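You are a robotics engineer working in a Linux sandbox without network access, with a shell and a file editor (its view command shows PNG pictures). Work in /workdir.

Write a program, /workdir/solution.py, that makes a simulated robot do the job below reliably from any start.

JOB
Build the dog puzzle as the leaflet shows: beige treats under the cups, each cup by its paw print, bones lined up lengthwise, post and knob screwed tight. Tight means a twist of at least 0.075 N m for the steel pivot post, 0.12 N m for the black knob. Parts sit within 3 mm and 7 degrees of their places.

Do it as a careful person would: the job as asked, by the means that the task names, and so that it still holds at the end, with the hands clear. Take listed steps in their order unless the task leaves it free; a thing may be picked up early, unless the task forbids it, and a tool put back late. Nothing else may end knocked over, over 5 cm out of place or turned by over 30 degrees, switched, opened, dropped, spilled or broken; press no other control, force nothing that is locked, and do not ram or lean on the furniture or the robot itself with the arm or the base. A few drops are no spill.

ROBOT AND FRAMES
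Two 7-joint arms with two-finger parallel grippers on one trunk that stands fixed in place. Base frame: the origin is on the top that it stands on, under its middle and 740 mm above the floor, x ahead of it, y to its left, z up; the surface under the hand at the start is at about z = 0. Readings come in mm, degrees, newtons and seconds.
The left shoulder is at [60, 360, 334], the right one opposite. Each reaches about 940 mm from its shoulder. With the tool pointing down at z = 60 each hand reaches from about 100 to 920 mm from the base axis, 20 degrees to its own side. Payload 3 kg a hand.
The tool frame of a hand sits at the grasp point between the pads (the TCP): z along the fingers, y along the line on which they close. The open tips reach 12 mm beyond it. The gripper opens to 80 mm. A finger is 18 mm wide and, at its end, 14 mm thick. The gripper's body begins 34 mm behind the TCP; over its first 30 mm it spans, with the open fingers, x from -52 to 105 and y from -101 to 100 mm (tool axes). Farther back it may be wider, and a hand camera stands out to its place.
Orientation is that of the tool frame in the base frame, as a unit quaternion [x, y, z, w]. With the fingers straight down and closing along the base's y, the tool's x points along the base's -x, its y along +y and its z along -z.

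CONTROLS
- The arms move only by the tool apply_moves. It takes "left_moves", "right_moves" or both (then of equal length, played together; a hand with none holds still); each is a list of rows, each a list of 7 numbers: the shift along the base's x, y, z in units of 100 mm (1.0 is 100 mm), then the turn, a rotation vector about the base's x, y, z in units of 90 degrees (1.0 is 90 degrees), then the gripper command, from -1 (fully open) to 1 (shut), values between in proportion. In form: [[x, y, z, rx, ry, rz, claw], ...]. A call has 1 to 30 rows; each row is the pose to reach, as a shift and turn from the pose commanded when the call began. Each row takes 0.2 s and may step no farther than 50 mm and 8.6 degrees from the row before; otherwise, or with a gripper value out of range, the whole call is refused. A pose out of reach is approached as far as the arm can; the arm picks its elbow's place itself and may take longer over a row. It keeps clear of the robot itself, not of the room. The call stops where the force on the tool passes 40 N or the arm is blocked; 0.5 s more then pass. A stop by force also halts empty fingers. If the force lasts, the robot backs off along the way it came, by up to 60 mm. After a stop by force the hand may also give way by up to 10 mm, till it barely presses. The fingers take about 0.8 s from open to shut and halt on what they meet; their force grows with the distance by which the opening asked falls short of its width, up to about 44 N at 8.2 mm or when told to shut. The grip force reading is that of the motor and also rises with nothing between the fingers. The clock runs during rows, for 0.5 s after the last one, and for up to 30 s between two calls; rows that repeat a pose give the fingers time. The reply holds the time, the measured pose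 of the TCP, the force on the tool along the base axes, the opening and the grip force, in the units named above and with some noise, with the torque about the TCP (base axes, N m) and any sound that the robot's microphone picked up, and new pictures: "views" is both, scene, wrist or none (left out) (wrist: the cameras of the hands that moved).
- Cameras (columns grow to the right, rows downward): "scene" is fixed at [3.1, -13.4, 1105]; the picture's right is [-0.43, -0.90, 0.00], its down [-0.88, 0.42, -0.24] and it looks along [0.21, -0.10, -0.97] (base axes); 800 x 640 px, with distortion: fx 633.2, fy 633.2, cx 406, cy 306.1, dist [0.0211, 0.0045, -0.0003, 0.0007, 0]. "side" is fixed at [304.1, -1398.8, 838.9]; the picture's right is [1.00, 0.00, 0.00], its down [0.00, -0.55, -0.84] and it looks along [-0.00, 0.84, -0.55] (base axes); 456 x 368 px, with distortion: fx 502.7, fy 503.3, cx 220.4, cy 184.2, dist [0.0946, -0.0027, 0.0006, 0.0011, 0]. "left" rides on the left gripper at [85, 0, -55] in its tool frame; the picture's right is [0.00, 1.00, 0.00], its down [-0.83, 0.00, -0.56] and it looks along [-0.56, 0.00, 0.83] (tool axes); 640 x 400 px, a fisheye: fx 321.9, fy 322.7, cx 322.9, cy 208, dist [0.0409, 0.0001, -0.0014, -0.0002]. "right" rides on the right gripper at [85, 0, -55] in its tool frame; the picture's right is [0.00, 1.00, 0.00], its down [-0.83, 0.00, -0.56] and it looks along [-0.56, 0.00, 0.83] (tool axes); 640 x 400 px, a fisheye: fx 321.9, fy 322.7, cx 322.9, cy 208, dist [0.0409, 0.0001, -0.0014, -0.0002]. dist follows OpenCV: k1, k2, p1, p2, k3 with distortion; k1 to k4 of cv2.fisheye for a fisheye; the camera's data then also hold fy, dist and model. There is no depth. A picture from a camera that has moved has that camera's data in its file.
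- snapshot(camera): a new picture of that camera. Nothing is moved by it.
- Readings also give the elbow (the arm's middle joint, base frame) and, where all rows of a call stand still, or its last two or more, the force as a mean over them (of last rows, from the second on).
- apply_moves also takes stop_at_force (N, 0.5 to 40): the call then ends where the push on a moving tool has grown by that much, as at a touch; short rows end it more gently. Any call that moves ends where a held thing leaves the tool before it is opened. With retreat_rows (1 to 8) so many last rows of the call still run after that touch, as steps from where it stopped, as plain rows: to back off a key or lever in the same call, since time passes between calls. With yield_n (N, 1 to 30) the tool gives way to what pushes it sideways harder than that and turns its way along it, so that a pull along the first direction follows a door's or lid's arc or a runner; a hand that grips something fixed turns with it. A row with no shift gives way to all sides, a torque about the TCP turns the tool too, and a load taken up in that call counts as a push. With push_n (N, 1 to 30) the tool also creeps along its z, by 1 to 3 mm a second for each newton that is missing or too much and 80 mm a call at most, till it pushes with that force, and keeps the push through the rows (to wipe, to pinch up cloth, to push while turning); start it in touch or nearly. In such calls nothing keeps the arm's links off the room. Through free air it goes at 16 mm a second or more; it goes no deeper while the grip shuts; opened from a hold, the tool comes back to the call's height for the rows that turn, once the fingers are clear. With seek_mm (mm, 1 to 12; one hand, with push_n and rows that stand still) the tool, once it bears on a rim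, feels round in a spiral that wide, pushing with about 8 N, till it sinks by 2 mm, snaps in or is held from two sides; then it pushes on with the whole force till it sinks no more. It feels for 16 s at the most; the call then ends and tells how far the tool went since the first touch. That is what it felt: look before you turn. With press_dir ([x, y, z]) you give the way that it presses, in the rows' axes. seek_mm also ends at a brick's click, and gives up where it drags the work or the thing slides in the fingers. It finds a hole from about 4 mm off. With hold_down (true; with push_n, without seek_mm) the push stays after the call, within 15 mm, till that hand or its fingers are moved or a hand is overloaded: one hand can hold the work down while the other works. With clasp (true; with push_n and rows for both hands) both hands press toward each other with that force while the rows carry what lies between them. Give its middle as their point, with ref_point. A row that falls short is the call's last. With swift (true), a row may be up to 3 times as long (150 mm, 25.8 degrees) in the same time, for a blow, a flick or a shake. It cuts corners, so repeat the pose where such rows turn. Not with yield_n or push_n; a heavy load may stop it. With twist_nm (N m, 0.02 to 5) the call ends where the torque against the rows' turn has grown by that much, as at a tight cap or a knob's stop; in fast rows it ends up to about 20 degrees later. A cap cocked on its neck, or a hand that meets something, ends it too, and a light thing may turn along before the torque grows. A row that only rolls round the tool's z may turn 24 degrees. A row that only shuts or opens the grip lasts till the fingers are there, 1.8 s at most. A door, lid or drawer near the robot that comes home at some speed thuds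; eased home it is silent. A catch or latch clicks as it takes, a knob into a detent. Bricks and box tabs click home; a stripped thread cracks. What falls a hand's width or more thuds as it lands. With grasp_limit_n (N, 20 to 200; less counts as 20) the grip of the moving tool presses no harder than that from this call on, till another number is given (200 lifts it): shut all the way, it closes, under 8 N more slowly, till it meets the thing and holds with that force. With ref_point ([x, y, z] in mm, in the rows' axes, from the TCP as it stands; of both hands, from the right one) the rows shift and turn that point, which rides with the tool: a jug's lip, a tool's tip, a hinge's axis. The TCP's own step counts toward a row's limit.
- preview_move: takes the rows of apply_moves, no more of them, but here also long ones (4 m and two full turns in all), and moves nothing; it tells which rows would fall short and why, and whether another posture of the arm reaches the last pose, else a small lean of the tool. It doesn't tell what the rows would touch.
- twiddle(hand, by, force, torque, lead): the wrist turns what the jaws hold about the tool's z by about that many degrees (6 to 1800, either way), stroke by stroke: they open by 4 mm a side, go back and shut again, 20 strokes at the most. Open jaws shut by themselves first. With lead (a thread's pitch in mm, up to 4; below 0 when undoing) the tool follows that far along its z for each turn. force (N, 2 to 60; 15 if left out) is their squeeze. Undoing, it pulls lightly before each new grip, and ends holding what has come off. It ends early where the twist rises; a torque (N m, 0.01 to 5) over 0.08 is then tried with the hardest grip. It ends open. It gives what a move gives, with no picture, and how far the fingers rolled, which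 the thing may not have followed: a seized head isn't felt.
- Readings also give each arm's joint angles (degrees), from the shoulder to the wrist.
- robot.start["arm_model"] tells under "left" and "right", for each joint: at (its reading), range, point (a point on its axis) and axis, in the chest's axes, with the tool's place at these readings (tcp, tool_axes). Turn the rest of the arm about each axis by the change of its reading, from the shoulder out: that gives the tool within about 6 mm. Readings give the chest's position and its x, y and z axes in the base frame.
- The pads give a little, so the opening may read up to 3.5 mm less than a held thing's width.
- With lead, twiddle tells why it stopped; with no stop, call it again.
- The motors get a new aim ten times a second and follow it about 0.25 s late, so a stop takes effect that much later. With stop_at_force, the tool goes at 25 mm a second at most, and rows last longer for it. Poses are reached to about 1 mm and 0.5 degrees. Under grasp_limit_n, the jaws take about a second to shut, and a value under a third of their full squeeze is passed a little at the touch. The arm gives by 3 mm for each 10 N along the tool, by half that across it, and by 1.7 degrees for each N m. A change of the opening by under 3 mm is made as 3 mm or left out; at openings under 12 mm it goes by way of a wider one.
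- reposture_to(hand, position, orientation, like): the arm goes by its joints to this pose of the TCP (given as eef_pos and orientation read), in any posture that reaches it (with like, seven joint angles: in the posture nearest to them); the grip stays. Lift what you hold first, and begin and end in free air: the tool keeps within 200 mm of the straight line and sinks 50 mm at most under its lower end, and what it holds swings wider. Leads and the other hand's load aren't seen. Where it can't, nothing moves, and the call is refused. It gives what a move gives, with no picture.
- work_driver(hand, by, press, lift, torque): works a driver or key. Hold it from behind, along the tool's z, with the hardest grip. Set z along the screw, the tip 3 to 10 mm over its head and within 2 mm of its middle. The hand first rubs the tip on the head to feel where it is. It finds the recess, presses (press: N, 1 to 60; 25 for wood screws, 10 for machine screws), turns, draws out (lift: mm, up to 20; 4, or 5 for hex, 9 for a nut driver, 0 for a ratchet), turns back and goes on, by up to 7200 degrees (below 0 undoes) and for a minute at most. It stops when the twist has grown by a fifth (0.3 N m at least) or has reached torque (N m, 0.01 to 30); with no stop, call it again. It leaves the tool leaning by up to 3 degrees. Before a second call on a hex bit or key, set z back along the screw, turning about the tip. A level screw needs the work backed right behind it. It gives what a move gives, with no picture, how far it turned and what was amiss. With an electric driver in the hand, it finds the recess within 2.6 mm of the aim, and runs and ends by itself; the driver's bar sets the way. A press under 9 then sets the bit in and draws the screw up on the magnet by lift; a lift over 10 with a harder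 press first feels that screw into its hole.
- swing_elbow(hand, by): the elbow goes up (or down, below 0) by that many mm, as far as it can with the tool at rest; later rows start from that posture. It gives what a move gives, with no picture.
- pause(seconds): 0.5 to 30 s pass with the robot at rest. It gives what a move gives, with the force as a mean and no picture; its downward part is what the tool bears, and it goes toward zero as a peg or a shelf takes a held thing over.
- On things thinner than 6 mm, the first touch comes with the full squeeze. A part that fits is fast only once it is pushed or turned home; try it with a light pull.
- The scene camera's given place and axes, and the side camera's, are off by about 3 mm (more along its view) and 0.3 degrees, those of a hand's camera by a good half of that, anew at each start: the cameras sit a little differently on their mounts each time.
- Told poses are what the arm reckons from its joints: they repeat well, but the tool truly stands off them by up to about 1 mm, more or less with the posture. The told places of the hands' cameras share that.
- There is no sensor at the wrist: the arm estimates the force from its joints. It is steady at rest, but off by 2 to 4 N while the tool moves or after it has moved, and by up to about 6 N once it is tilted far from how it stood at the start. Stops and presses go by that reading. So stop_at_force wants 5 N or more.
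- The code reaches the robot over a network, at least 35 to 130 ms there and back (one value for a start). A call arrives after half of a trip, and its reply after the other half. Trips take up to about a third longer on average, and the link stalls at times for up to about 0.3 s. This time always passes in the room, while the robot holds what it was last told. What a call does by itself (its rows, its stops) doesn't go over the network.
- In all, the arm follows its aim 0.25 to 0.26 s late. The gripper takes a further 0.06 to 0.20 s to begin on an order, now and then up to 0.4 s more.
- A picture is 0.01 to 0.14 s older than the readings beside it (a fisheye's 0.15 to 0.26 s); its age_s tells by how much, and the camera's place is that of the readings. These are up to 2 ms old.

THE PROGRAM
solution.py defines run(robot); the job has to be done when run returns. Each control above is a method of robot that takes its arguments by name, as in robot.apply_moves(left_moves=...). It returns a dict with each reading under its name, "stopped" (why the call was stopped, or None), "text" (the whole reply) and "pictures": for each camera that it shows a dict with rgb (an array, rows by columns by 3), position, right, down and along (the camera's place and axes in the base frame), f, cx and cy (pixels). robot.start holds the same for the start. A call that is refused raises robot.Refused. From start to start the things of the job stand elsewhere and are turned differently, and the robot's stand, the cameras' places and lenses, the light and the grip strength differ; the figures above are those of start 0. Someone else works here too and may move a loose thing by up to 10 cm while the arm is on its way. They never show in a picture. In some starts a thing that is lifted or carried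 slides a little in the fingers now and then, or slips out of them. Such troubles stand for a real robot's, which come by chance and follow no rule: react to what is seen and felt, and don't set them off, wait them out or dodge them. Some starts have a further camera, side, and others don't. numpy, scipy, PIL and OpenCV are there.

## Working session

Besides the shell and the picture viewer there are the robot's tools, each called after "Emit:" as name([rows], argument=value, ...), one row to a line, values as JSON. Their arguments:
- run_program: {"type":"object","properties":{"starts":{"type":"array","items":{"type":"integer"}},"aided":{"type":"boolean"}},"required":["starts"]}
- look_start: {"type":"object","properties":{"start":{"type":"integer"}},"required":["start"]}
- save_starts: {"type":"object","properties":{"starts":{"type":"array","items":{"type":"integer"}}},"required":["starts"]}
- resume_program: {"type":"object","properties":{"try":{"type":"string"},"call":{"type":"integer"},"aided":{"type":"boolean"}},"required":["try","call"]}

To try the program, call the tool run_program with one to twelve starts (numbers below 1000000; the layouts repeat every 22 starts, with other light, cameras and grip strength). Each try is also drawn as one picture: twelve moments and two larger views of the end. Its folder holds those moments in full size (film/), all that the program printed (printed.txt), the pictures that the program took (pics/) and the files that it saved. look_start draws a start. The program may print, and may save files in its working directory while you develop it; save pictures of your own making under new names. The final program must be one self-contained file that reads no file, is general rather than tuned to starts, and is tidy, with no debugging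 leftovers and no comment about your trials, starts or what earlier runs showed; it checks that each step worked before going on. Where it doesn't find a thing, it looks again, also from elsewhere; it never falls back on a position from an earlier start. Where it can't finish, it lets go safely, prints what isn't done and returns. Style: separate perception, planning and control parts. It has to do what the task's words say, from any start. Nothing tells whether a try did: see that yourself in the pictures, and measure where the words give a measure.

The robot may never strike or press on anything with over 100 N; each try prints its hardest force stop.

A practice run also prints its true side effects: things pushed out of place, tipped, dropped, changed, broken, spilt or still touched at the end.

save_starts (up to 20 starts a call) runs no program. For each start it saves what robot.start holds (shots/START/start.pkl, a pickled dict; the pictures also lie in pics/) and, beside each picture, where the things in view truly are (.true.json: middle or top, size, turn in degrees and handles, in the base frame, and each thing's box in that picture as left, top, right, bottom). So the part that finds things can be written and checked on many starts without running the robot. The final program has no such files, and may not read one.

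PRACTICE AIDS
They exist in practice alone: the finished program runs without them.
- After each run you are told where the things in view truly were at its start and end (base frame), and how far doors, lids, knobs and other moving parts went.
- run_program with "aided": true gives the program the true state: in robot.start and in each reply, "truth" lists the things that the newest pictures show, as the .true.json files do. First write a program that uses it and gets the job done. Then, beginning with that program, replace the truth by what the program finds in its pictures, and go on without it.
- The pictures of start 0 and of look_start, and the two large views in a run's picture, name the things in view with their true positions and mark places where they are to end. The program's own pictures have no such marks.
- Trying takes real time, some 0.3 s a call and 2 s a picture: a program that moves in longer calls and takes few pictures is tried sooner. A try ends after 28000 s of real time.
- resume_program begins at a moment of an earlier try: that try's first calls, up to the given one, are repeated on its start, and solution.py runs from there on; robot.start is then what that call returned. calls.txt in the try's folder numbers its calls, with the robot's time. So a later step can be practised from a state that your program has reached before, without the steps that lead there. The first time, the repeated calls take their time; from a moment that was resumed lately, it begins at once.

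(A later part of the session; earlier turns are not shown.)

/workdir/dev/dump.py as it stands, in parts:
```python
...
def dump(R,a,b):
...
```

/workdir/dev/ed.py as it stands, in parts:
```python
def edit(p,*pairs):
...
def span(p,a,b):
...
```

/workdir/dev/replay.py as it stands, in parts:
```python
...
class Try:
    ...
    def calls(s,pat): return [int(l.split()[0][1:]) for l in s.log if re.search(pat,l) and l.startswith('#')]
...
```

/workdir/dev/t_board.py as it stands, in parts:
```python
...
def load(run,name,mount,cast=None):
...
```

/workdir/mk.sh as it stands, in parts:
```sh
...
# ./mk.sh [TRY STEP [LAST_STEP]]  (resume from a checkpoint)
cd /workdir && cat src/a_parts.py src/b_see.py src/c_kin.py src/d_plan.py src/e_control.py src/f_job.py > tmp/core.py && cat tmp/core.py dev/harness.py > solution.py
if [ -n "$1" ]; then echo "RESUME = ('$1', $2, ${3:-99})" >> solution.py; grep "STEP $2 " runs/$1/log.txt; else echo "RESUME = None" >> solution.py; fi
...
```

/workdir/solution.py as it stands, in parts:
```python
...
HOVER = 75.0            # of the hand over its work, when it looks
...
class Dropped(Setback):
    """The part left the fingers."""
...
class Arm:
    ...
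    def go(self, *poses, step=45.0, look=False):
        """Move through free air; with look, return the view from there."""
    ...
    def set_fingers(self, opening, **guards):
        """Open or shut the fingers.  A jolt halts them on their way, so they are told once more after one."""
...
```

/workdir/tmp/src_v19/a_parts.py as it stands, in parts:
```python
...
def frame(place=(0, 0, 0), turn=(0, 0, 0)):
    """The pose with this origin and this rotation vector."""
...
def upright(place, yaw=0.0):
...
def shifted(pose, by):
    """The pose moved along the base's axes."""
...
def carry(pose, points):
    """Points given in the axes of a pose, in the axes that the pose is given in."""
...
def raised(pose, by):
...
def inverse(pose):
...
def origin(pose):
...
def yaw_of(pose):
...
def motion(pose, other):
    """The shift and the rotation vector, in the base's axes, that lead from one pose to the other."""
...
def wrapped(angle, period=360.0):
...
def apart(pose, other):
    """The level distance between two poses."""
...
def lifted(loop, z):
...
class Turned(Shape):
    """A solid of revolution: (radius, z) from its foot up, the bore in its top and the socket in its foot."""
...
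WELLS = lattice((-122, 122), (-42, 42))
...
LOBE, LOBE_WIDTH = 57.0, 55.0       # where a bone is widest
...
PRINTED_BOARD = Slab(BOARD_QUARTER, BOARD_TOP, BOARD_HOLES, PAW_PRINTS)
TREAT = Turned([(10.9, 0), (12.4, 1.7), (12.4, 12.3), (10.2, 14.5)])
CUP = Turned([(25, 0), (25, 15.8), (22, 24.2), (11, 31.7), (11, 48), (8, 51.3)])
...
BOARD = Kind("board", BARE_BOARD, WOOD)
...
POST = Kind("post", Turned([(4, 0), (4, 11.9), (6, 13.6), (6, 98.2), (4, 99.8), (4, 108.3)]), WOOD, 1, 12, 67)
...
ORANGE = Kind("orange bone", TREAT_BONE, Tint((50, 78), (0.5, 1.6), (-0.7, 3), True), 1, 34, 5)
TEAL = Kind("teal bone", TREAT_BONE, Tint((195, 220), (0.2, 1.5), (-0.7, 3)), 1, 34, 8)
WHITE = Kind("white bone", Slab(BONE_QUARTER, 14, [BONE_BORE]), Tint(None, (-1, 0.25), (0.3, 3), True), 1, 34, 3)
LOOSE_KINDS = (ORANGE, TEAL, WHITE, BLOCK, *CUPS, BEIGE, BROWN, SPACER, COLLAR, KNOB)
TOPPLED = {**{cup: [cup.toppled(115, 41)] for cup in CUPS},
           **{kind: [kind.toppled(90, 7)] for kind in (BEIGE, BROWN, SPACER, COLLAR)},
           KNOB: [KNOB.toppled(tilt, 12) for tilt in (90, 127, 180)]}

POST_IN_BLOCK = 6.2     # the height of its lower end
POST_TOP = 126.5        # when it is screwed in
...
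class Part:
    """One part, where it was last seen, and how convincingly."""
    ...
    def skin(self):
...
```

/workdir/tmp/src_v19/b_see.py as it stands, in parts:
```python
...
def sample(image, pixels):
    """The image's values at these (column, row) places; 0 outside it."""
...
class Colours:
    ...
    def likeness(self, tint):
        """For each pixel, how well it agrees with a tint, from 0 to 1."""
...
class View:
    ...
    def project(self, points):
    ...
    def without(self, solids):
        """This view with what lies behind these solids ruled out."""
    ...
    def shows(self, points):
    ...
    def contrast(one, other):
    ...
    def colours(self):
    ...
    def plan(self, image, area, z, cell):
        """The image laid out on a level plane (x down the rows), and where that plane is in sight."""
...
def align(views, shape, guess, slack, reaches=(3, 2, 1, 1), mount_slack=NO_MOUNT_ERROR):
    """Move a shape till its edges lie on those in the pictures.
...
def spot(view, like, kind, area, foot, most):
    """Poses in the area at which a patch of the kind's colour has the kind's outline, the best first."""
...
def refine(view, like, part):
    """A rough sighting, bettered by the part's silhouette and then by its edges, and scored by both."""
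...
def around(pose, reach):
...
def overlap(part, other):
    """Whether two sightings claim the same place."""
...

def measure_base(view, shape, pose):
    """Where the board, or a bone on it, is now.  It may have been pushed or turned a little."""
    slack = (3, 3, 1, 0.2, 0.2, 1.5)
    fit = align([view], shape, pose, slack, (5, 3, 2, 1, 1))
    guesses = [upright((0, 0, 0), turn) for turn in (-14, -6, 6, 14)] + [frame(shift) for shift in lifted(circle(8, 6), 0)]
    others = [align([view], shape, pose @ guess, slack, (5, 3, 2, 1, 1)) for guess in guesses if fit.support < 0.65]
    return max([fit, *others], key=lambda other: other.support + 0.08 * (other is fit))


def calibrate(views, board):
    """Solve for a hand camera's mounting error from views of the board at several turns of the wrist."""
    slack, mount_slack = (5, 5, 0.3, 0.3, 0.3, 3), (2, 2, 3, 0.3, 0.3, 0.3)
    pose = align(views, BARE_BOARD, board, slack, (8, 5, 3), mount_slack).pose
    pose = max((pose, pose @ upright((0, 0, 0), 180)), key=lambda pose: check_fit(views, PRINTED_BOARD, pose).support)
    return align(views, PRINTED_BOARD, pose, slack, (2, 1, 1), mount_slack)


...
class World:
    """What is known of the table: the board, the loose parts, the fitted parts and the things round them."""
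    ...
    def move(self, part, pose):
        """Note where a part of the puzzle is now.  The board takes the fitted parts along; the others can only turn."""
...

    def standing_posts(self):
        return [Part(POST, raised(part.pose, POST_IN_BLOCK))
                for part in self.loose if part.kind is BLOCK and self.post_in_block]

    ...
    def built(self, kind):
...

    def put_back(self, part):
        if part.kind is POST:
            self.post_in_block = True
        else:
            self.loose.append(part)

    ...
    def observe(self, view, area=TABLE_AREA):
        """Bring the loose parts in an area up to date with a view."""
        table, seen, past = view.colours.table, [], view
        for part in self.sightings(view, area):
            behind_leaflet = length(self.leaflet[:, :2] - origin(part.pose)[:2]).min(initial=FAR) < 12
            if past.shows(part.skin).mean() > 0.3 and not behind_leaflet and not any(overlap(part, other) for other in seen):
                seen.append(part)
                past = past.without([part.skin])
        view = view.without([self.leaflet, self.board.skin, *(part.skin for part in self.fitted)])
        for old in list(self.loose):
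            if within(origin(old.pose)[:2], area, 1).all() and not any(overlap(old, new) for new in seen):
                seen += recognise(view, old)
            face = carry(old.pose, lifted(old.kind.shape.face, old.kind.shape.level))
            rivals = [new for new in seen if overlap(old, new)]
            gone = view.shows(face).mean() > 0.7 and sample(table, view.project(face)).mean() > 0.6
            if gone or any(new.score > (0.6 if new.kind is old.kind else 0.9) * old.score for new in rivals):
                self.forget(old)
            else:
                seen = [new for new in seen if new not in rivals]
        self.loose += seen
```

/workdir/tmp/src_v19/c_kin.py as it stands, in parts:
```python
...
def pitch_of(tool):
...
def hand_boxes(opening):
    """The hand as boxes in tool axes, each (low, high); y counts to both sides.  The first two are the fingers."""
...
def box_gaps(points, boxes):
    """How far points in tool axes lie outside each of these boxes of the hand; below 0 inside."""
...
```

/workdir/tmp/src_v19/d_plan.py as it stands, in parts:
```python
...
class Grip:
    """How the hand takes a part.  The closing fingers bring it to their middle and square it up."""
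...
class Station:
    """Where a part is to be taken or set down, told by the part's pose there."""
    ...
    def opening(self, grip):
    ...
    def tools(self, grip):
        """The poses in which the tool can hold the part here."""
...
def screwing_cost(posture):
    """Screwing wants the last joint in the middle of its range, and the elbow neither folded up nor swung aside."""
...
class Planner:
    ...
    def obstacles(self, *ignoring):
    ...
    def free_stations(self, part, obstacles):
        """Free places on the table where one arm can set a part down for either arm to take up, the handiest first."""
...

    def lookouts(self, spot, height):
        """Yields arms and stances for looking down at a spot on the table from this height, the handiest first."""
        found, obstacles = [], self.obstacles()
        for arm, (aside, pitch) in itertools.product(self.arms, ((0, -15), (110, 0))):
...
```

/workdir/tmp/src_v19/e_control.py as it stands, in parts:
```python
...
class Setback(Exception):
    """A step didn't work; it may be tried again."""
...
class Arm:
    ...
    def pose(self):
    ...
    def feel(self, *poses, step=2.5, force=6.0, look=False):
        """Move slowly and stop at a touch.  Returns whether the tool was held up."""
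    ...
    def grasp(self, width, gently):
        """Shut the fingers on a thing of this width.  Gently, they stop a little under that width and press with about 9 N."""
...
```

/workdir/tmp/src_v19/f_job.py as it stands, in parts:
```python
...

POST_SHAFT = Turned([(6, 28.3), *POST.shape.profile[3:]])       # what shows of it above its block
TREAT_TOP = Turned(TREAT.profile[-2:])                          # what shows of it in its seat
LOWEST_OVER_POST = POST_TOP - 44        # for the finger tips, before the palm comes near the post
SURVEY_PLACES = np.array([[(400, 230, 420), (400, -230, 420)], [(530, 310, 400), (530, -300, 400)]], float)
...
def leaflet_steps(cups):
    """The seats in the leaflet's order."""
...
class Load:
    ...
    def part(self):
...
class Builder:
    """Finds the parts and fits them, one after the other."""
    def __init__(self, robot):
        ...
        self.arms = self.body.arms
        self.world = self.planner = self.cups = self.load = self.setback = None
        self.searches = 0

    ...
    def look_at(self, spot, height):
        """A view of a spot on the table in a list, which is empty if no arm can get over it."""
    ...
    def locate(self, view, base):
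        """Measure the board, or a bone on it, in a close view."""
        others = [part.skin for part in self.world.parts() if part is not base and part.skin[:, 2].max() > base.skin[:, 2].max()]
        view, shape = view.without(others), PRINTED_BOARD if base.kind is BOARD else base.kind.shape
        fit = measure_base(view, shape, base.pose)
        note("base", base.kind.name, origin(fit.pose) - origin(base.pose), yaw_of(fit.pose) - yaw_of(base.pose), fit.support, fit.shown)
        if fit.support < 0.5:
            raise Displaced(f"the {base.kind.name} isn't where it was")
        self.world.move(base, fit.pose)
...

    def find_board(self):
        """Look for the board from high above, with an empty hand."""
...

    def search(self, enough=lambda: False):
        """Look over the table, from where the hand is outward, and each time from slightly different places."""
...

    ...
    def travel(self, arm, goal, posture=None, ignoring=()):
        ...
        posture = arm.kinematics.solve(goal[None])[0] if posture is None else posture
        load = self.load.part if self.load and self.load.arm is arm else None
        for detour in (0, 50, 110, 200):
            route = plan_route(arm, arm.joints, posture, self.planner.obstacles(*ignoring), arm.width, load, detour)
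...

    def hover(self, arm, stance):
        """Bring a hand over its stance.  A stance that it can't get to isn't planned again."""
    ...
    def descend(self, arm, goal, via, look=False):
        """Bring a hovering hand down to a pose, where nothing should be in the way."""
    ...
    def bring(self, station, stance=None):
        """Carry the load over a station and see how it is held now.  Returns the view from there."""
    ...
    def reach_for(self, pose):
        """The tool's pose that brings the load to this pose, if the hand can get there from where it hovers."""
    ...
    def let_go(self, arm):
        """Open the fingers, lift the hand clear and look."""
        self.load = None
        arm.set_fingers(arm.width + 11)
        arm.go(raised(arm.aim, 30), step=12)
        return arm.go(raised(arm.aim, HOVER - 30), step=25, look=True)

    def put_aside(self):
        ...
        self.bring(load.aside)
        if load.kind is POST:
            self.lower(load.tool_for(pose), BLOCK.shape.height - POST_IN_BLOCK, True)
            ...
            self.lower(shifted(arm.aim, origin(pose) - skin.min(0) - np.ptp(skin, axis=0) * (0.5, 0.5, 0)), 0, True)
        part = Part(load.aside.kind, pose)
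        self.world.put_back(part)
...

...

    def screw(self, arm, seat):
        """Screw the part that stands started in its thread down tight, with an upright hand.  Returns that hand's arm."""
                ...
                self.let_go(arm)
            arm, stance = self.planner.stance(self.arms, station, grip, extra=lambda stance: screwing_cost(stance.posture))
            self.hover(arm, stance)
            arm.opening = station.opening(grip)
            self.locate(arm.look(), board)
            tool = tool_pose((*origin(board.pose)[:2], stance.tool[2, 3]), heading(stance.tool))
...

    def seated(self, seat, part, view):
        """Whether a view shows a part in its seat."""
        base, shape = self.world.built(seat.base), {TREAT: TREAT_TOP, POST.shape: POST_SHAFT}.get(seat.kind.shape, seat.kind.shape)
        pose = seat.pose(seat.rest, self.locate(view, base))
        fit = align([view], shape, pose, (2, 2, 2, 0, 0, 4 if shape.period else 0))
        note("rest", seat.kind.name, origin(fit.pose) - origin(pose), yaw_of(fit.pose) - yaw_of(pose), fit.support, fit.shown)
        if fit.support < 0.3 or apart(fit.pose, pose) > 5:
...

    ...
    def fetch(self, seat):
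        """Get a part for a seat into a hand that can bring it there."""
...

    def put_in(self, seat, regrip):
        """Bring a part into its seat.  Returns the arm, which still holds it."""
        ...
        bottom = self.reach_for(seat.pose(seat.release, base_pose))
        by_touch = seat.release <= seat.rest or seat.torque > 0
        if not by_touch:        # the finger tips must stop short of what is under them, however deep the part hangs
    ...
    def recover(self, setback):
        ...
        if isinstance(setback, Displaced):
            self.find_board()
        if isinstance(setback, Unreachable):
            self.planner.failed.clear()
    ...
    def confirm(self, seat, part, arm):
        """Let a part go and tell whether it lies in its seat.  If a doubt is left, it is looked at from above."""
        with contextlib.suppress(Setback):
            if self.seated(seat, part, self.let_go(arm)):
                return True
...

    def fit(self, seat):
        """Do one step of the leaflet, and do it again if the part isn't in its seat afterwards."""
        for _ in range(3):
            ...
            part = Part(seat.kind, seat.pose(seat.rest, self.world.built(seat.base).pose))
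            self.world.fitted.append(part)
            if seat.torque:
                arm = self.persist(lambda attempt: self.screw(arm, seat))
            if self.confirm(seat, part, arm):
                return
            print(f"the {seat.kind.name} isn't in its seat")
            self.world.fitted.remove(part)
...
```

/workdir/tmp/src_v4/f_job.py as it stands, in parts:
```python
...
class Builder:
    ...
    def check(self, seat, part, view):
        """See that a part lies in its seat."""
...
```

```bash
cd /workdir && python3 - <<'E'
import sys; sys.path.insert(0,'dev')
from ed import *
p='src/b_see.py'
edit(p,(span(p,'def measure_base(','def calibrate('),'''def trace(view, shape, pose, reach):
    """Guesses at the pose of a flat part that has been pushed or turned: those at which the lines on its top meet the most edges."""
    slopes = [view.contrast(np.roll(view.sharp, 1, axis), np.roll(view.sharp, -1, axis)) for axis in (0, 1)]
    strength = np.clip((np.hypot(*slopes) / max(view.grain, 0.012) - 2) / 4, 0, 1)
    cell, half = 2.0, int(shape.radius / 2) + 2
    edges = cv2.GaussianBlur(view.plan(strength, around(pose, cell * half + reach), pose[2, 3] + shape.height, cell)[0], (0, 0), 1)
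    guesses = []
    for turn in range(-90, 90, 3):
        turned, lines = pose @ upright((0, 0, 0), turn), np.zeros((2 * half, 2 * half), np.float32)
        lines[tuple(np.rint(shape.top[:, :3] @ turned[:2, :3].T / cell + half).astype(int).T)] = 1 / len(shape.top)
        _, merit, _, best = cv2.minMaxLoc(cv2.matchTemplate(edges, lines, cv2.TM_CCORR))
        guesses.append((merit, shifted(turned, (*(cell * np.array(best[::-1]) - reach), 0))))
    return [guess for _, guess in sorted(guesses, key=lambda pair: -pair[0])[:3]]


def measure_base(view, shape, pose, reach):
    """Where the board, or a bone on it, is now.  It may have been turned, or pushed by up to the reach."""
    def fit_from(guess):
        return align([view], shape, guess, (3, 3, 1, 0.2, 0.2, 1.5), (5, 3, 2, 1, 1))

    fit = fit_from(pose)
    others = map(fit_from, trace(view, shape, pose, reach)) if fit.support < 0.65 and fit.shown else []
    return max([fit, *others], key=lambda other: other.support * (other is fit or other.shown > 0.25) + 0.08 * (other is fit))


def sight_seated(view, kind, pose):
    """The part of a kind that a view shows at this place, however it is turned, in a list, which is empty if there is none."""
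    like = view.colours.likeness(kind.tint)
    parts = [refine(view, like, part) for part in spot(view, like, kind, around(pose, 3), pose[2, 3], 1)]
    return [part for part in parts if part.score > 0.25 and apart(part.pose, pose) < 4]


'''),
('''    def standing_posts(self):''','''    def measure(self, view, base):
        """The fit of the board, or of a bone on it, to a view."""
        view = view.without([part.skin for part in self.parts() if part.skin[:, 2].max() > base.skin[:, 2].max()])
        return measure_base(view, PRINTED_BOARD, base.pose, 130) if base is self.board else measure_base(view, base.kind.shape, base.pose, 6)

    def standing_posts(self):'''),
('''    def put_back(self, part):''','''    def fit(self, part):
        """Note that a part is in its seat, and so isn't a loose one that may have been seen there."""
        self.fitted.append(part)
        self.loose = [other for other in self.loose if part.kind not in (other.kind, other.kind.standing) or not overlap(part, other)]

    def put_back(self, part):'''),
('''        """Bring the loose parts in an area up to date with a view."""
''','''        """Bring the board, and the loose parts in an area, up to date with a view."""
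        fit = self.measure(view, self.board)
        if fit.support > 0.7 and fit.shown > 0.25 and max(map(length, motion(self.board.pose, fit.pose))) > 7:
            note("board moved", origin(fit.pose) - origin(self.board.pose), yaw_of(fit.pose) - yaw_of(self.board.pose), fit.support, fit.shown)
            self.move(self.board, fit.pose)
'''))
E
./mk.sh && cat > dev/t_trace.py <<'E'
"""board refinding: for views of past runs, displace the believed board and see whether measure() finds the true one; count false moves"""
import sys; sys.path.insert(0,'dev')
from replay import *
import time
note=lambda *a: None
_KINDS = [*LOOSE_KINDS, POST, BOARD, *(k for ks in TOPPLED.values() for k in ks)]
def rich(v):
    if isinstance(v, tuple) and len(v) == 2 and isinstance(v[0], str):
        if v[0] == 'SET': return {rich(x) for x in v[1]}
        return _KINDS[v[1]] if v[0] == 'KIND' else Part(**{k: rich(x) for k, x in v[1].items()})
    return [rich(x) for x in v] if isinstance(v, list) else v
def world_at(T,n,checks):
    c=[c for c in checks if c['call']<=n][-1]
    w=World(np.eye(4),None,None); vars(w).update({k:rich(v) for k,v in c['world'].items()}); return w,c
if __name__=='__main__':
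    rng=np.random.default_rng(0); out=[]
    for R in sys.argv[1:]:
        T=Try(R); checks=pickle.load(open(T.R+'/check.pkl','rb'))
        for kind,pat in (('hover',' seen '),('bring',r' held ')):
            for n in T.calls(pat):
                if not T.rec[n][2].get('pictures') or rng.random()<0.5: continue
                v=T.view(n); w,c=world_at(T,n,checks); true=w.board.pose.copy()
                t=time.time(); f0=w.measure(v,w.board); t0=time.time()-t
                a=rng.uniform(0,6.3); d=rng.uniform(12,100)
                w.move(w.board,shifted(true,(d*np.cos(a),d*np.sin(a),0))@upright((0,0,0),rng.uniform(-8,8)))
                t=time.time(); f=w.measure(v,w.board); t1=time.time()-t
                e0=max(map(length,motion(true,f0.pose))); e=max(map(length,motion(true,f.pose)))
                out.append((kind=='bring',c['step'],f0.support,f0.shown,e0,t0,f.support,f.shown,e,t1))
                if (f0.support>.55 and e0>5) or (f.support>.55 and e>5): print(R,n,kind,np.round(out[-1],2))
    o=np.array(out,float); pickle.dump(o,open('tmp/trace.pkl','wb'))
    for b in (0,1):
        for lo,hi in ((0,3),(4,9),(10,18)):
            w=o[(o[:,0]==b)&(o[:,1]>=lo)&(o[:,1]<=hi)]
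            print('bring' if b else 'hover',lo,hi,len(w),'shown>.25:',(w[:,3]>.25).sum(),'ok as is',((w[:,2]>.7)&(w[:,3]>.25)).sum(),'refound',((w[:,6]>.7)&(w[:,7]>.25)&(w[:,8]<5)).sum(),'max false',w[w[:,8]>5,6].max(initial=0).round(2),'t',w[:,5].mean().round(2),w[:,9].mean().round(2))
E
time python3 dev/t_trace.py 087_start1084 087_start1085 087_start1086 087_start1087 087_start1089 087_start1090 087_start1092 087_start1093
```

```text
2332 tmp/core.py
087_start1084 330 hover [ 0.   17.    0.89  0.17  1.35  0.01  0.58  0.16 14.86  0.21]
087_start1087 234 bring [ 1.   10.    0.    0.    0.    0.    0.56  0.03 47.53  0.23]
hover 0 3 19 shown>.25: 5 ok as is 5 refound 3 max false 0.28 t 0.01 0.16
hover 4 9 27 shown>.25: 8 ok as is 8 refound 6 max false 0.37 t 0.01 0.13
hover 10 18 49 shown>.25: 3 ok as is 3 refound 1 max false 0.58 t 0.01 0.16
bring 0 3 17 shown>.25: 16 ok as is 16 refound 12 max false 0.36 t 0.02 0.23
bring 4 9 31 shown>.25: 30 ok as is 30 refound 25 max false 0.4 t 0.02 0.23
bring 10 18 61 shown>.25: 45 ok as is 33 refound 14 max false 0.56 t 0.06 0.19
real	0m51.339s
user	0m50.047s
sys	0m0.684s
```

```bash
cd /workdir && cat > dev/t_trace2.py <<'E'
import sys; sys.path.insert(0,'dev')
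from t_trace import *
import replay; replay.note=note
rng=np.random.default_rng(1); tot=ok=0; ims=[]
for R in sys.argv[1:]:
    T=Try(R); checks=pickle.load(open(T.R+'/check.pkl','rb'))
    for n in T.calls(' held '):
        if not T.rec[n][2].get('pictures'): continue
        w,c=world_at(T,n,checks)
        if c['step']>9: continue
        v=T.view(n); true=w.board.pose.copy(); f0=w.measure(v,w.board)
        if f0.shown<.25: continue
        a=rng.uniform(0,6.3); d=rng.uniform(12,100)
        w.move(w.board,shifted(true,(d*np.cos(a),d*np.sin(a),0))@upright((0,0,0),rng.uniform(-8,8)))
        f=w.measure(v,w.board); e=max(map(length,motion(true,f.pose))); tot+=1
        if f.support>.7 and e<5: ok+=1; continue
        vv=v.without([p.skin for p in w.parts() if p.skin[:,2].max()>30.01])
        print(R,n,c['step'],round(f0.shown,2),'->',round(f.support,2),round(f.shown,2),round(e),[(np.round(origin(g)-origin(true))[:2].tolist(),round(wrapped(yaw_of(g)-yaw_of(true)))) for g in trace(vv,PRINTED_BOARD,w.board.pose,130)])
print(ok,tot)
E
time python3 dev/t_trace2.py 087_start1084 087_start1085 087_start1086 087_start1087 087_start1089 087_start1090 087_start1092 087_start1093
```

```text
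087_start1084 46 1 0.55 -> 0.3 0.8 186 [([168.0, -84.0], 56), ([158.0, -78.0], 59), ([150.0, -86.0], 50)]
087_start1085 143 7 0.51 -> 0.41 0.8 156 [([17.0, -156.0], -1), ([21.0, -156.0], 2), ([15.0, -158.0], -4)]
087_start1086 82 3 0.52 -> 0.11 0.48 26 [([-9.0, -135.0], 9), ([-11.0, -131.0], 6), ([7.0, -135.0], -3)]
087_start1089 31 0 0.6 -> 0.2 0.91 154 [([-121.0, -103.0], 16), ([-123.0, -105.0], 13), ([-117.0, -99.0], 19)]
087_start1089 135 6 0.36 -> 0.1 0.66 56 [([-42.0, -162.0], 68), ([-38.0, -160.0], 71), ([-50.0, -182.0], -97)]
087_start1089 188 9 0.39 -> 0.26 0.87 211 [([104.0, -188.0], -24), ([100.0, -188.0], -27), ([108.0, -188.0], -21)]
087_start1092 31 0 0.6 -> 0.27 0.59 14 [([-109.0, -99.0], 18), ([-113.0, -101.0], 15), ([-119.0, -103.0], 12)]
087_start1092 61 2 0.33 -> 0.19 0.9 175 [([-59.0, -164.0], 77), ([-57.0, -164.0], 74), ([-51.0, -158.0], 68)]
087_start1092 92 4 0.59 -> 0.19 0.96 165 [([-108.0, -116.0], 18), ([-116.0, -112.0], 15), ([-120.0, -112.0], 12)]
72 81
real	0m25.780s
user	0m25.538s
sys	0m0.332s
```

```bash
cd /workdir && python3 - <<'E'
import sys; sys.path.insert(0,'dev')
from ed import *
p='src/b_see.py'
edit(p,('''    edges = cv2.GaussianBlur(view.plan(strength, around(pose, cell * half + reach), pose[2, 3] + shape.height, cell)[0], (0, 0), 1)
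''','''    edges, _ = view.plan(strength, around(pose, cell * half + reach), pose[2, 3] + shape.height, cell)
    edges = cv2.GaussianBlur(edges, (0, 0), 1) - cv2.GaussianBlur(edges, (0, 0), 3)
'''))
E
./mk.sh; time python3 dev/t_trace2.py 087_start1084 087_start1085 087_start1086 087_start1087 087_start1089 087_start1090 087_start1092 087_start1093 087_start1094 087_start1095 087_start1091 087_start1088 083_start1072 083_start1073 083_start1074 083_start1075 083_start1076
```

```text
2333 tmp/core.py
087_start1089 188 9 0.39 -> 0.69 0.55 0 [([-0.0, 0.0], 0), ([-4.0, 0.0], 3), ([4.0, 2.0], -3)]
083_start1072 142 7 0.61 -> 0.69 0.78 1 [([-2.0, 0.0], 1), ([-4.0, 0.0], -2), ([6.0, 0.0], 4)]
165 167
real	0m52.905s
user	0m52.042s
sys	0m0.708s
```

```bash
cd /workdir && cat > dev/t_lobe.py <<'E'
import sys; sys.path.insert(0,'dev')
from replay import *
post=carry(upright((0,0,18.1)),POST.shape.skin); cups=np.vstack([carry(upright((*w,23)),CUP.skin) for w in WELLS])
for kind,z in ((ORANGE,45),(TEAL,66),(WHITE,87.5)):
    for off in (57,-57):
        row=[]
        for pitch in (-24,-16,-8,0,8,16,24):
            g=Grip(55,pitch,off); r=[]
            for yaw in (0,10,25):
                t=Station(kind,upright((0,0,z),yaw)).tools(g)[0]
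                r+=[box_gaps(carry(inverse(t),p),hand_boxes(69)).min() for p in ((post,cups) if yaw==0 else (cups,))]
            row.append('%d:'%pitch+'/'.join('%d'%x for x in r))
        print(kind.name,off,*row)
import glob,re
v=[(m[1],abs(float(m[3])),float(m[4])) for f in glob.glob('runs/0[5-8]*/log.txt') for l in open(f) for m in [re.search(r'rest (\w+) bone \[([^\]]*)\] (\S+) (\S+)',l)] if m]
for k in ('orange','teal','white'): print(k,np.percentile([x[1:] for x in v if x[0]==k],[0,5,50,95,100],axis=0).T)
E
python3 dev/t_lobe.py; sed -n '/^def hand_boxes/,/^def box_gaps/p' src/c_kin.py
```

```text
orange bone 57 -24:8/19/13/13 -16:-2/26/22/20 -8:-4/33/27/23 0:2/32/25/26 8:7/31/25/26 16:3/31/24/26 24:-1/30/24/27
orange bone -57 -24:-15/30/24/27 -16:-15/31/24/26 -8:-8/31/25/26 0:-1/32/25/26 8:6/25/21/20 16:16/19/11/11 24:25/14/2/1
teal bone 57 -24:30/40/37/33 -16:21/45/39/34 -8:12/43/38/35 0:4/42/37/36 8:8/42/36/37 16:11/41/35/37 24:10/41/34/37
teal bone -57 -24:-10/41/34/37 -16:-4/41/35/37 -8:2/42/36/37 0:8/42/37/36 8:18/43/38/35 16:28/39/34/34 24:37/30/24/23
white bone 57 -24:45/53/46/44 -16:37/51/44/44 -8:28/49/43/43 0:19/48/41/42 8:14/47/41/43 16:13/47/42/43 24:13/48/43/44
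white bone -57 -24:4/48/43/44 -16:11/47/42/43 -8:18/47/41/43 0:25/48/41/42 8:34/49/43/43 16:42/51/44/44 24:49/44/39/38
orange [[0.   0.01 0.21 0.7  1.15]
 [0.6  0.67 0.78 0.83 0.86]]
teal [[0.   0.02 0.19 0.68 2.62]
 [0.64 0.73 0.8  0.85 0.89]]
white [[0.01 0.03 0.17 0.47 0.6 ]
 [0.6  0.66 0.72 0.79 0.84]]
def hand_boxes(opening):
    """The hand as boxes in tool axes, each (low, high); y counts to both sides.  The first two are the fingers."""
    half = opening / 2
    return np.array([[(-10, half, -10), (10, half + 14, 12)],
                     [(-11, half, -38), (11, half + 27, -10)],
                     [(-23, -70, -105), (23, 70, -37)],         # the body
                     [(-19, -102, -105), (19, 102, -37)],
                     [(-52, -21, -110), (-20, 21, -49)],        # the box on its back
                     [(65, -22, -90), (105, 22, -43)],          # the camera
                     [(20, -12, -110), (70, 12, -80)],          # its bracket
                     [(-48, -48, -200), (48, 48, -105)]], float)


def corners(box):
    return lattice(*box.T)


def box_gaps(points, boxes):
```

```bash
cd /workdir && python3 - <<'E'
import sys; sys.path.insert(0,'dev')
from ed import *
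p='src/b_see.py'
edit(p,(span(p,'def sight_seated(','def calibrate('),'''def lies_at(view, kind, pose):
    """Whether a view shows a part of this kind at this place, however it is turned."""
    like = view.colours.likeness(kind.tint)
    parts = [refine(view, like, part) for part in spot(view, like, kind, around(pose, 3), pose[2, 3], 1)]
    return any(part.score > 0.25 and apart(part.pose, pose) < 4 for part in parts)


'''),
('if fit.support > 0.7 and fit.shown > 0.25 and max','if fit.support > 0.6 and fit.shown > 0.25 and max'),
('''        return measure_base(view, PRINTED_BOARD, base.pose, 130) if base is self.board else measure_base(view, base.kind.shape, base.pose, 6)
''','''        shape, reach = (PRINTED_BOARD, 130) if base is self.board else (base.kind.shape, 6)
        return measure_base(view, shape, base.pose, reach)
'''))
p='src/d_plan.py'
edit(p,('''    def lookouts(self, spot, height):''','''    def resting_place(self, load):
        """The station and stance for putting a load aside: those meant for it or, if that place is barred, free ones."""
        def stations():
            yield load.aside
            if load.kind is not POST:
                yield from self.free_stations(Part(load.aside.kind, load.aside.pose), self.obstacles())[:60:6]

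        for station in stations():
            with contextlib.suppress(Setback):
                return station, self.stance([load.arm], station, load.grip, load.part)[1]
        raise Setback(f"there is no place to put the {load.kind.name} aside")

    def lookouts(self, spot, height):'''))
p='src/f_job.py'
edit(p,
('self.world = self.planner = self.cups = self.load = self.setback = None','self.world = self.planner = self.cups = self.load = self.setback = self.dropped_at = None'),
(span(p,'        others = [part.skin for part in self.world.parts() if part is not base','        note("base"'),'''        fit = self.world.measure(view, base)
'''),
('        if fit.support < 0.5:\n            raise Displaced','        if fit.support < 0.55:\n            raise Displaced'),
(span(p,'    def find_board(self):','    def search('),''),
(span(p,'        load = self.load\n        arm, pose = load.arm, load.aside.pose','        if load.kind is POST:'),'''        load, (station, stance) = self.load, self.planner.resting_place(self.load)
        arm, pose = load.arm, station.pose
        self.bring(station, stance)
'''),
('part = Part(load.aside.kind, pose)','part = Part(station.kind, pose)'),
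(span(p,'    def screw(self, arm, seat):','            arm, stance = self.planner.stance(self.arms, station, grip, extra'),'''    def screw(self, seat):
        """Screw the part that stands started in its thread down tight, with an upright hand.  Returns that hand's arm."""
        kind, board, arm = seat.kind, self.world.board, self.load and self.load.arm
        station, grip = self.target(seat), Grip(kind.grip_width, 0)
        if not arm or arm.aim[2, 3] - station.tools(grip)[0, 2, 3] > 9 or abs(pitch_of(arm.aim)) > 4 or screwing_cost(arm.joints) > 12:
            if arm:
                self.let_go(arm)
'''),
('            arm.opening = station.opening(grip)\n            self.locate','            arm.opening = grip.width + 14\n            self.locate'),
('''    def seated(self, seat, part, view):''','''    def turn_bone(self, bone, turn):
        """Take a bone on the post by one end, and turn it.  Returns the arm, which still holds it."""
        station, grip = Station(bone.kind, bone.pose), Grip(LOBE_WIDTH, 12, -LOBE)
        arm, stance = self.planner.stance(self.arms, station, grip)
        self.hover(arm, stance)
        arm.opening = station.opening(grip)
        self.descend(arm, stance.tool, raised(stance.tool, 35))
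        arm.grasp(grip.width, False)
        hold = inverse(bone.pose) @ stance.tool
        arm.feel(*(bone.pose @ upright((0, 0, 0), share * turn) @ hold for share in np.linspace(0, 1, 9)[1:]), force=15)
        return arm

    def seated(self, seat, part, view):'''),
('''        fit = align([view], shape, pose, (2, 2, 2, 0, 0, 4 if shape.period else 0))
''','''        fit = measure_base(view, shape, pose, 6) if shape.period else align([view], shape, pose, (2, 2, 2, 0, 0, 0))
'''),
(span(p,'    def put_in(self, seat, regrip):','        by_touch = '),'''    def fallen_in(self, seat):
        """Whether the part has slipped from the fingers near its seat, and has fallen into it."""
        pose = seat.pose(seat.release if seat.torque else seat.rest, self.world.built(seat.base).pose)
        near = self.dropped_at is not None and apart(self.dropped_at, pose) < 130
        views = self.look_at(origin(pose)[:2], pose[2, 3] + 140) if near else []
        self.dropped_at = None
        return any(lies_at(view, seat.kind, pose) for view in views)

    def put_in(self, seat, regrip):
        """Bring a part into its seat.  Returns the arm that still holds it, or None if it has fallen in."""
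        kind = seat.kind
        if self.fallen_in(seat):
            return None
        if regrip or not self.load or self.load.kind is not kind:
            self.fetch(seat)
        target = self.target(seat)
        pose = seat.pose(seat.release, self.locate(self.bring(target), self.world.built(seat.base)))
        if apart(pose, target.pose) > 7:
            raise Setback(f"the place for the {kind.name} has moved")
        bottom = self.reach_for(pose)
'''),
('''            self.find_board()
''','''            for view in self.look_at(origin(self.world.board.pose)[:2], 320):
                self.world.observe(view, around(self.world.board.pose, 350))
'''),
('''                self.load = None

    def persist''','''                self.load, self.dropped_at = None, self.load.arm.pose

    def persist'''),
('''            if self.seated(seat, part, self.let_go(arm)):''','''            if arm and self.seated(seat, part, self.let_go(arm)):'''),
('''    def fit(self, seat):
''','''    def line_up(self, seat, bone):
        """See to it that a bone on the post lies along the board."""
        for _ in range(3):
            turn = wrapped(yaw_of(self.world.board.pose) - yaw_of(bone.pose), 180)
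            if abs(turn) < 4:
                return
            self.confirm(seat, bone, self.persist(lambda attempt: self.turn_bone(bone, turn)))
        raise Setback(f"the {bone.kind.name} doesn't stay in line")

    def fit(self, seat):
'''),
('            self.world.fitted.append(part)\n','            self.world.fit(part)\n'),
('self.screw(arm, seat))','self.screw(seat))'),
('''            if self.confirm(seat, part, arm):
                return
''','''            if self.confirm(seat, part, arm):
                return self.line_up(seat, part) if seat.kind.shape.period else None
'''))
E
./mk.sh; git diff 2>/dev/null; diff tmp/src_v19/f_job.py src/f_job.py | head -150
```

```text
2366 tmp/core.py
72c72
<         self.world = self.planner = self.cups = self.load = self.setback = None
---
>         self.world = self.planner = self.cups = self.load = self.setback = self.dropped_at = None
136,138c136
<         others = [part.skin for part in self.world.parts() if part is not base and part.skin[:, 2].max() > base.skin[:, 2].max()]
<         view, shape = view.without(others), PRINTED_BOARD if base.kind is BOARD else base.kind.shape
<         fit = measure_base(view, shape, base.pose)
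---
>         fit = self.world.measure(view, base)
140c138
<         if fit.support < 0.5:
---
>         if fit.support < 0.55:
145,156d142
<     def find_board(self):
<         """Look for the board from high above, with an empty hand."""
<         if self.load:
<             self.put_aside()
<         board = self.world.board
<         for view in self.look_at(origin(board.pose)[:2], 320):
<             for seen in sight(view, BOARD)[:1]:
<                 turn = 180 * np.round((yaw_of(board.pose) - yaw_of(seen.pose)) / 180)
<                 self.world.move(board, seen.pose @ upright((0, 0, 0), turn))
<                 self.locate(view, board)
<             self.world.observe(view, around(board.pose, 350))
< 
339,341c325,327
<         load = self.load
<         arm, pose = load.arm, load.aside.pose
<         self.bring(load.aside)
---
>         load, (station, stance) = self.load, self.planner.resting_place(self.load)
>         arm, pose = load.arm, station.pose
>         self.bring(station, stance)
347c333
<         part = Part(load.aside.kind, pose)
---
>         part = Part(station.kind, pose)
377c363
<     def screw(self, arm, seat):
---
>     def screw(self, seat):
379,383c365,368
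<         kind, board = seat.kind, self.world.board
<         station, grip = Station(kind, seat.pose(seat.release, board.pose)), Grip(kind.grip_width, 0)
<         held_high = arm.aim[2, 3] - station.tools(grip)[0, 2, 3] > 9
<         if not self.load or held_high or abs(pitch_of(arm.aim)) > 4 or screwing_cost(arm.joints) > 12:
<             if self.load:
---
>         kind, board, arm = seat.kind, self.world.board, self.load and self.load.arm
>         station, grip = self.target(seat), Grip(kind.grip_width, 0)
>         if not arm or arm.aim[2, 3] - station.tools(grip)[0, 2, 3] > 9 or abs(pitch_of(arm.aim)) > 4 or screwing_cost(arm.joints) > 12:
>             if arm:
387c372
<             arm.opening = station.opening(grip)
---
>             arm.opening = grip.width + 14
403a389,400
>     def turn_bone(self, bone, turn):
>         """Take a bone on the post by one end, and turn it.  Returns the arm, which still holds it."""
>         station, grip = Station(bone.kind, bone.pose), Grip(LOBE_WIDTH, 12, -LOBE)
>         arm, stance = self.planner.stance(self.arms, station, grip)
>         self.hover(arm, stance)
>         arm.opening = station.opening(grip)
>         self.descend(arm, stance.tool, raised(stance.tool, 35))
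>         arm.grasp(grip.width, False)
>         hold = inverse(bone.pose) @ stance.tool
>         arm.feel(*(bone.pose @ upright((0, 0, 0), share * turn) @ hold for share in np.linspace(0, 1, 9)[1:]), force=15)
>         return arm
> 
408c405
<         fit = align([view], shape, pose, (2, 2, 2, 0, 0, 4 if shape.period else 0))
---
>         fit = measure_base(view, shape, pose, 6) if shape.period else align([view], shape, pose, (2, 2, 2, 0, 0, 0))
435a433,440
>     def fallen_in(self, seat):
>         """Whether the part has slipped from the fingers near its seat, and has fallen into it."""
>         pose = seat.pose(seat.release if seat.torque else seat.rest, self.world.built(seat.base).pose)
>         near = self.dropped_at is not None and apart(self.dropped_at, pose) < 130
>         views = self.look_at(origin(pose)[:2], pose[2, 3] + 140) if near else []
>         self.dropped_at = None
>         return any(lies_at(view, seat.kind, pose) for view in views)
> 
437c442
<         """Bring a part into its seat.  Returns the arm, which still holds it."""
---
>         """Bring a part into its seat.  Returns the arm that still holds it, or None if it has fallen in."""
438a444,445
>         if self.fallen_in(seat):
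>             return None
441,442c448,452
<         base_pose = self.locate(self.bring(self.target(seat)), self.world.built(seat.base))
<         bottom = self.reach_for(seat.pose(seat.release, base_pose))
---
>         target = self.target(seat)
>         pose = seat.pose(seat.release, self.locate(self.bring(target), self.world.built(seat.base)))
>         if apart(pose, target.pose) > 7:
>             raise Setback(f"the place for the {kind.name} has moved")
>         bottom = self.reach_for(pose)
460c470,471
<             self.find_board()
---
>             for view in self.look_at(origin(self.world.board.pose)[:2], 320):
>                 self.world.observe(view, around(self.world.board.pose, 350))
476c487
<                 self.load = None
---
>                 self.load, self.dropped_at = None, self.load.arm.pose
490c501
<             if self.seated(seat, part, self.let_go(arm)):
---
>             if arm and self.seated(seat, part, self.let_go(arm)):
494a506,514
>     def line_up(self, seat, bone):
>         """See to it that a bone on the post lies along the board."""
>         for _ in range(3):
>             turn = wrapped(yaw_of(self.world.board.pose) - yaw_of(bone.pose), 180)
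>             if abs(turn) < 4:
>                 return
>             self.confirm(seat, bone, self.persist(lambda attempt: self.turn_bone(bone, turn)))
>         raise Setback(f"the {bone.kind.name} doesn't stay in line")
> 
500c520
<             self.world.fitted.append(part)
---
>             self.world.fit(part)
502c522
<                 arm = self.persist(lambda attempt: self.screw(arm, seat))
---
>                 arm = self.persist(lambda attempt: self.screw(seat))
504c524
<                 return
---
>                 return self.line_up(seat, part) if seat.kind.shape.period else None
```

```bash
cd /workdir && python3 - <<'E'
import sys; sys.path.insert(0,'dev')
from ed import *
p='src/f_job.py'
edit(p,
('station, grip = self.target(seat), Grip(kind.grip_width, 0)','station, grip = Station(kind, seat.pose(seat.release, board.pose)), Grip(kind.grip_width, 0)'),
('arm.opening = grip.width + 14','arm.opening = station.opening(grip)'))
E
./mk.sh; cat > dev/t_lies.py <<'E'
"""lies_at on the views after each step: positive for that step's seat, negative for the next one's"""
import sys; sys.path.insert(0,'dev')
from t_trace import *
from collections import defaultdict
res=defaultdict(list)
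def score(view,kind,pose):
    like = view.colours.likeness(kind.tint)
    parts = [refine(view, like, part) for part in spot(view, like, kind, around(pose, 3), pose[2, 3], 1)]
    return max([p.score for p in parts if apart(p.pose,pose)<4],default=0)
for R in sys.argv[1:]:
    T=Try(R); checks=pickle.load(open(T.R+'/check.pkl','rb'))
    for c in checks[1:]:
        n=c['call']
        if not T.rec[n][2].get('pictures'): continue
        w,_=world_at(T,n,checks); seats=leaflet_steps(rich(c['cups'])); v=T.view(n)
        for pos,seat in ((1,seats[c['step']-1]),(0,seats[c['step']])):
            pose=seat.pose(seat.release if seat.torque and not pos else seat.rest,w.built(seat.base).pose)
            if v.shows(carry(pose,seat.kind.shape.skin)).mean()>.8: res[seat.kind.name.replace('red ','').replace('blue ','').replace('green ','').replace('yellow ',''),pos].append(score(v,seat.kind,pose))
for k,v in sorted(res.items()): print(k,len(v),np.percentile(v,[0,10,50,90,100]))
E
time python3 dev/t_lies.py $(ls runs | grep -E '^08[37]_')
```

```text
2366 tmp/core.py
('beige treat', 0) 37 [0. 0. 0. 0. 0.]
('beige treat', 1) 96 [0.   0.   0.   0.23 0.44]
('brown treat', 0) 61 [0.  0.  0.  0.  0.1]
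('brown treat', 1) 96 [0.   0.17 0.36 0.53 0.59]
('collar', 0) 23 [0. 0. 0. 0. 0.]
('collar', 1) 23 [0.   0.25 0.36 0.49 0.52]
('cup', 0) 37 [0. 0. 0. 0. 0.]
('cup', 1) 96 [0.34 0.53 0.58 0.69 0.72]
('knob', 0) 23 [0. 0. 0. 0. 0.]
('orange bone', 0) 24 [0. 0. 0. 0. 0.]
('orange bone', 1) 24 [0.   0.   0.   0.53 0.61]
('post', 0) 10 [0. 0. 0. 0. 0.]
('post', 1) 24 [0. 0. 0. 0. 0.]
('spacer', 0) 24 [0. 0. 0. 0. 0.]
('spacer', 1) 24 [0.34 0.38 0.46 0.54 0.57]
('teal bone', 0) 20 [0. 0. 0. 0. 0.]
('teal bone', 1) 23 [0.63 0.66 0.7  0.76 0.76]
('white bone', 0) 17 [0. 0. 0. 0. 0.]
('white bone', 1) 23 [0.59 0.63 0.67 0.72 0.73]
real	0m44.786s
user	0m43.354s
sys	0m0.645s
```

```bash
cd /workdir && cat > dev/t_lies.py <<'E'
"""lies_at on the views after each step: positive for that step's seat, negative for the next one's"""
import sys; sys.path.insert(0,'dev')
from t_trace import *
from collections import defaultdict
res=defaultdict(list)
def score(view,kind,pose):
    shape={TREAT: TREAT_TOP, POST.shape: POST_SHAFT}.get(kind.shape, kind.shape)
    fit = measure_base(view, shape, pose, 6) if shape.period else align([view], shape, pose, (2, 2, 2, 0, 0, 0))
    face=carry(fit.pose,lifted(shape.face,shape.level))
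    return fit.support*(apart(fit.pose,pose)<5), sample(view.colours.likeness(kind.tint), view.project(face)).mean()
for R in sys.argv[1:]:
    T=Try(R); checks=pickle.load(open(T.R+'/check.pkl','rb'))
    last=dict(checks[-1],step=19,call=T.calls('rest knob')[-1]) if T.calls('rest knob') else None
    for c in checks[1:]+[last]*bool(last):
        n=c['call']
        if not T.rec[n][2].get('pictures'): continue
        w,_=world_at(T,n,checks); seats=leaflet_steps(rich(c['cups'])); v=T.view(n)
        for pos,seat in ((1,seats[c['step']-1]),(0,seats[min(c['step'],18)]))[:2-(c['step']==19)]:
            pose=seat.pose(seat.release if seat.torque and not pos else seat.rest,w.built(seat.base).pose)
            if v.shows(carry(pose,seat.kind.shape.skin)).mean()>.8: res[seat.kind.name.replace('red ','').replace('blue ','').replace('green ','').replace('yellow ',''),pos].append(score(v,seat.kind,pose))
for k,v in sorted(res.items()):
    v=np.array(v); print(k,len(v),*np.percentile(np.c_[v,v.prod(1)],[0,10,50,90,100],axis=0).T)
E
time python3 dev/t_lies.py $(ls runs | grep -E '^08[237]_')
```

```text
('beige treat', 0) 58 [0.16 0.33 0.41 0.5  0.58] [0.01 0.23 0.5  0.75 0.84] [0.   0.08 0.22 0.32 0.48]
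('beige treat', 1) 144 [0.44 0.59 0.78 0.89 0.94] [0.77 0.99 1.   1.   1.  ] [0.44 0.59 0.77 0.89 0.94]
('brown treat', 0) 97 [0.17 0.28 0.39 0.47 0.55] [0.   0.   0.   0.08 0.42] [0.   0.   0.   0.03 0.13]
('brown treat', 1) 144 [0.28 0.47 0.7  0.81 0.91] [0.11 0.47 0.98 1.   1.  ] [0.08 0.26 0.64 0.79 0.89]
('collar', 0) 35 [0.15 0.22 0.27 0.33 0.38] [0.   0.   0.   0.   0.01] [0. 0. 0. 0. 0.]
('collar', 1) 35 [0.63 0.7  0.78 0.85 0.9 ] [0.55 0.76 0.79 0.83 0.87] [0.35 0.55 0.62 0.67 0.74]
('cup', 0) 57 [0.11 0.18 0.23 0.37 0.54] [0.   0.   0.   0.   0.02] [0. 0. 0. 0. 0.]
('cup', 1) 144 [0.53 0.65 0.71 0.76 0.87] [0.64 0.9  0.96 1.   1.  ] [0.4  0.6  0.67 0.75 0.86]
('knob', 0) 35 [0.12 0.13 0.21 0.27 0.29] [0.   0.02 0.05 0.1  0.33] [0.   0.   0.01 0.02 0.04]
('knob', 1) 35 [0.66 0.73 0.84 0.91 0.95] [0.46 0.63 0.97 1.   1.  ] [0.33 0.49 0.82 0.9  0.95]
('orange bone', 0) 36 [0.   0.   0.1  0.13 0.16] [0.01 0.04 0.2  0.54 0.72] [0.   0.   0.   0.06 0.08]
('orange bone', 1) 36 [0.59 0.72 0.78 0.83 0.83] [0.7  0.82 0.95 0.98 0.99] [0.54 0.64 0.74 0.8  0.81]
('post', 0) 15 [0.   0.01 0.05 0.12 0.16] [0.74 0.89 1.   1.   1.  ] [0.   0.01 0.05 0.12 0.16]
('post', 1) 36 [0.61 0.65 0.73 0.81 0.87] [0.   0.03 0.5  1.   1.  ] [0.   0.02 0.34 0.81 0.87]
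('spacer', 0) 36 [0.04 0.07 0.12 0.19 0.21] [0.   0.   0.   0.   0.02] [0. 0. 0. 0. 0.]
('spacer', 1) 36 [0.55 0.59 0.67 0.74 0.76] [0.74 0.77 0.82 0.87 0.91] [0.42 0.49 0.54 0.62 0.68]
('teal bone', 0) 29 [0.   0.   0.   0.31 0.34] [0. 0. 0. 0. 0.] [0. 0. 0. 0. 0.]
('teal bone', 1) 34 [0.71 0.74 0.8  0.83 0.87] [0.83 0.92 0.96 0.98 0.98] [0.65 0.7  0.77 0.8  0.84]
('white bone', 0) 25 [0.   0.   0.   0.45 0.49] [0.   0.   0.02 0.06 0.07] [0.   0.   0.   0.01 0.03]
('white bone', 1) 35 [0.61 0.68 0.73 0.77 0.85] [0.81 0.91 0.99 1.   1.  ] [0.57 0.64 0.71 0.76 0.85]
real	1m16.754s
user	1m15.275s
sys	0m0.927s
```

```bash
cd /workdir && python3 - <<'E'
import sys; sys.path.insert(0,'dev')
from ed import *
p='src/b_see.py'
edit(p,(span(p,'def lies_at(','def calibrate('),'''def measure_seated(view, kind, pose):
    """Where a part is that should lie in its seat at this pose."""
    shape = {TREAT: TREAT_TOP, POST.shape: POST_SHAFT}.get(kind.shape, kind.shape)
    return measure_base(view, shape, pose, 6) if shape.period else align([view], shape, pose, (2, 2, 2, 0, 0, 0))


def lies_at(view, kind, pose):
    """Whether both the edges and the colour in a view leave no doubt that a part of this kind lies in a seat."""
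    fit = measure_seated(view, kind, pose)
    like = sample(view.colours.likeness(kind.tint), view.project(carry(fit.pose, lifted(kind.shape.face, kind.shape.level))))
    return fit.support > 0.55 and apart(fit.pose, pose) < 5 and like.mean() > 0.35


'''))
p='src/a_parts.py'
edit(p,('POST_IN_BLOCK = 6.2','''POST_SHAFT = Turned([(6, 28.3), *POST.shape.profile[3:]])       # what shows of it above its block
TREAT_TOP = Turned(TREAT.profile[-2:])                          # what shows of it in its seat
POST_IN_BLOCK = 6.2'''))
p='src/f_job.py'
edit(p,(span(p,'POST_SHAFT = Turned','LOWEST_OVER_POST ='),''),
(span(p,'        base, shape = self.world.built(seat.base), {TREAT','        note("rest"'),'''        pose = seat.pose(seat.rest, self.locate(view, self.world.built(seat.base)))
        fit = measure_seated(view, seat.kind, pose)
'''),
(' = self.setback = self.dropped_at = None',' = self.setback = self.dropped = None'),
('self.load, self.dropped_at = None, self.load.arm.pose','self.load, self.dropped = None, Part(self.load.aside.kind, self.load.arm.pose)'),
('near = self.dropped_at is not None and apart(self.dropped_at, pose) < 130','near = self.dropped and self.dropped.kind is seat.kind and apart(self.dropped.pose, pose) < 130'),
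('        self.dropped_at = None\n','        self.dropped = None\n'))
E
cat > dev/scen_fall.py <<'E'

# dev scenario: in the steps of FALL = {step: (share of the way down, twist)} the part is let fall over its seat once
_lower0 = Builder.lower
def _lower(self, bottom, depth, by_touch):
    k = _STATE['step'] - 1
    if k in FALL and apart(self.load.arm.pose, self.world.board.pose) < 160:
        share, twist = FALL.pop(k); arm = self.load.arm
        pivot = frame(origin(bottom @ self.load.hold))
        goal = pivot @ upright((0, 0, 0), twist) @ inverse(pivot) @ raised(bottom, (1 - share) * HOVER)
        arm.go(raised(goal, share * HOVER), step=10); arm.go(goal, step=10)
        arm.set_fingers(arm.width + 8); note('SCEN let fall', k, share, twist)
        raise Dropped('let fall on purpose')
    return _lower0(self, bottom, depth, by_touch)
Builder.lower = _lower
E
./mk.sh && cat dev/scen_fall.py >> solution.py && echo "FALL = {1:(.8,0), 4:(.5,0), 6:(.8,0), 9:(0,0), 10:(.3,14), 12:(.8,0), 13:(.3,-25), 16:(0,9), 17:(.4,0), 18:(.8,0)}" >> solution.py; python3 -c "import solution"
```

```text
2371 tmp/core.py
```

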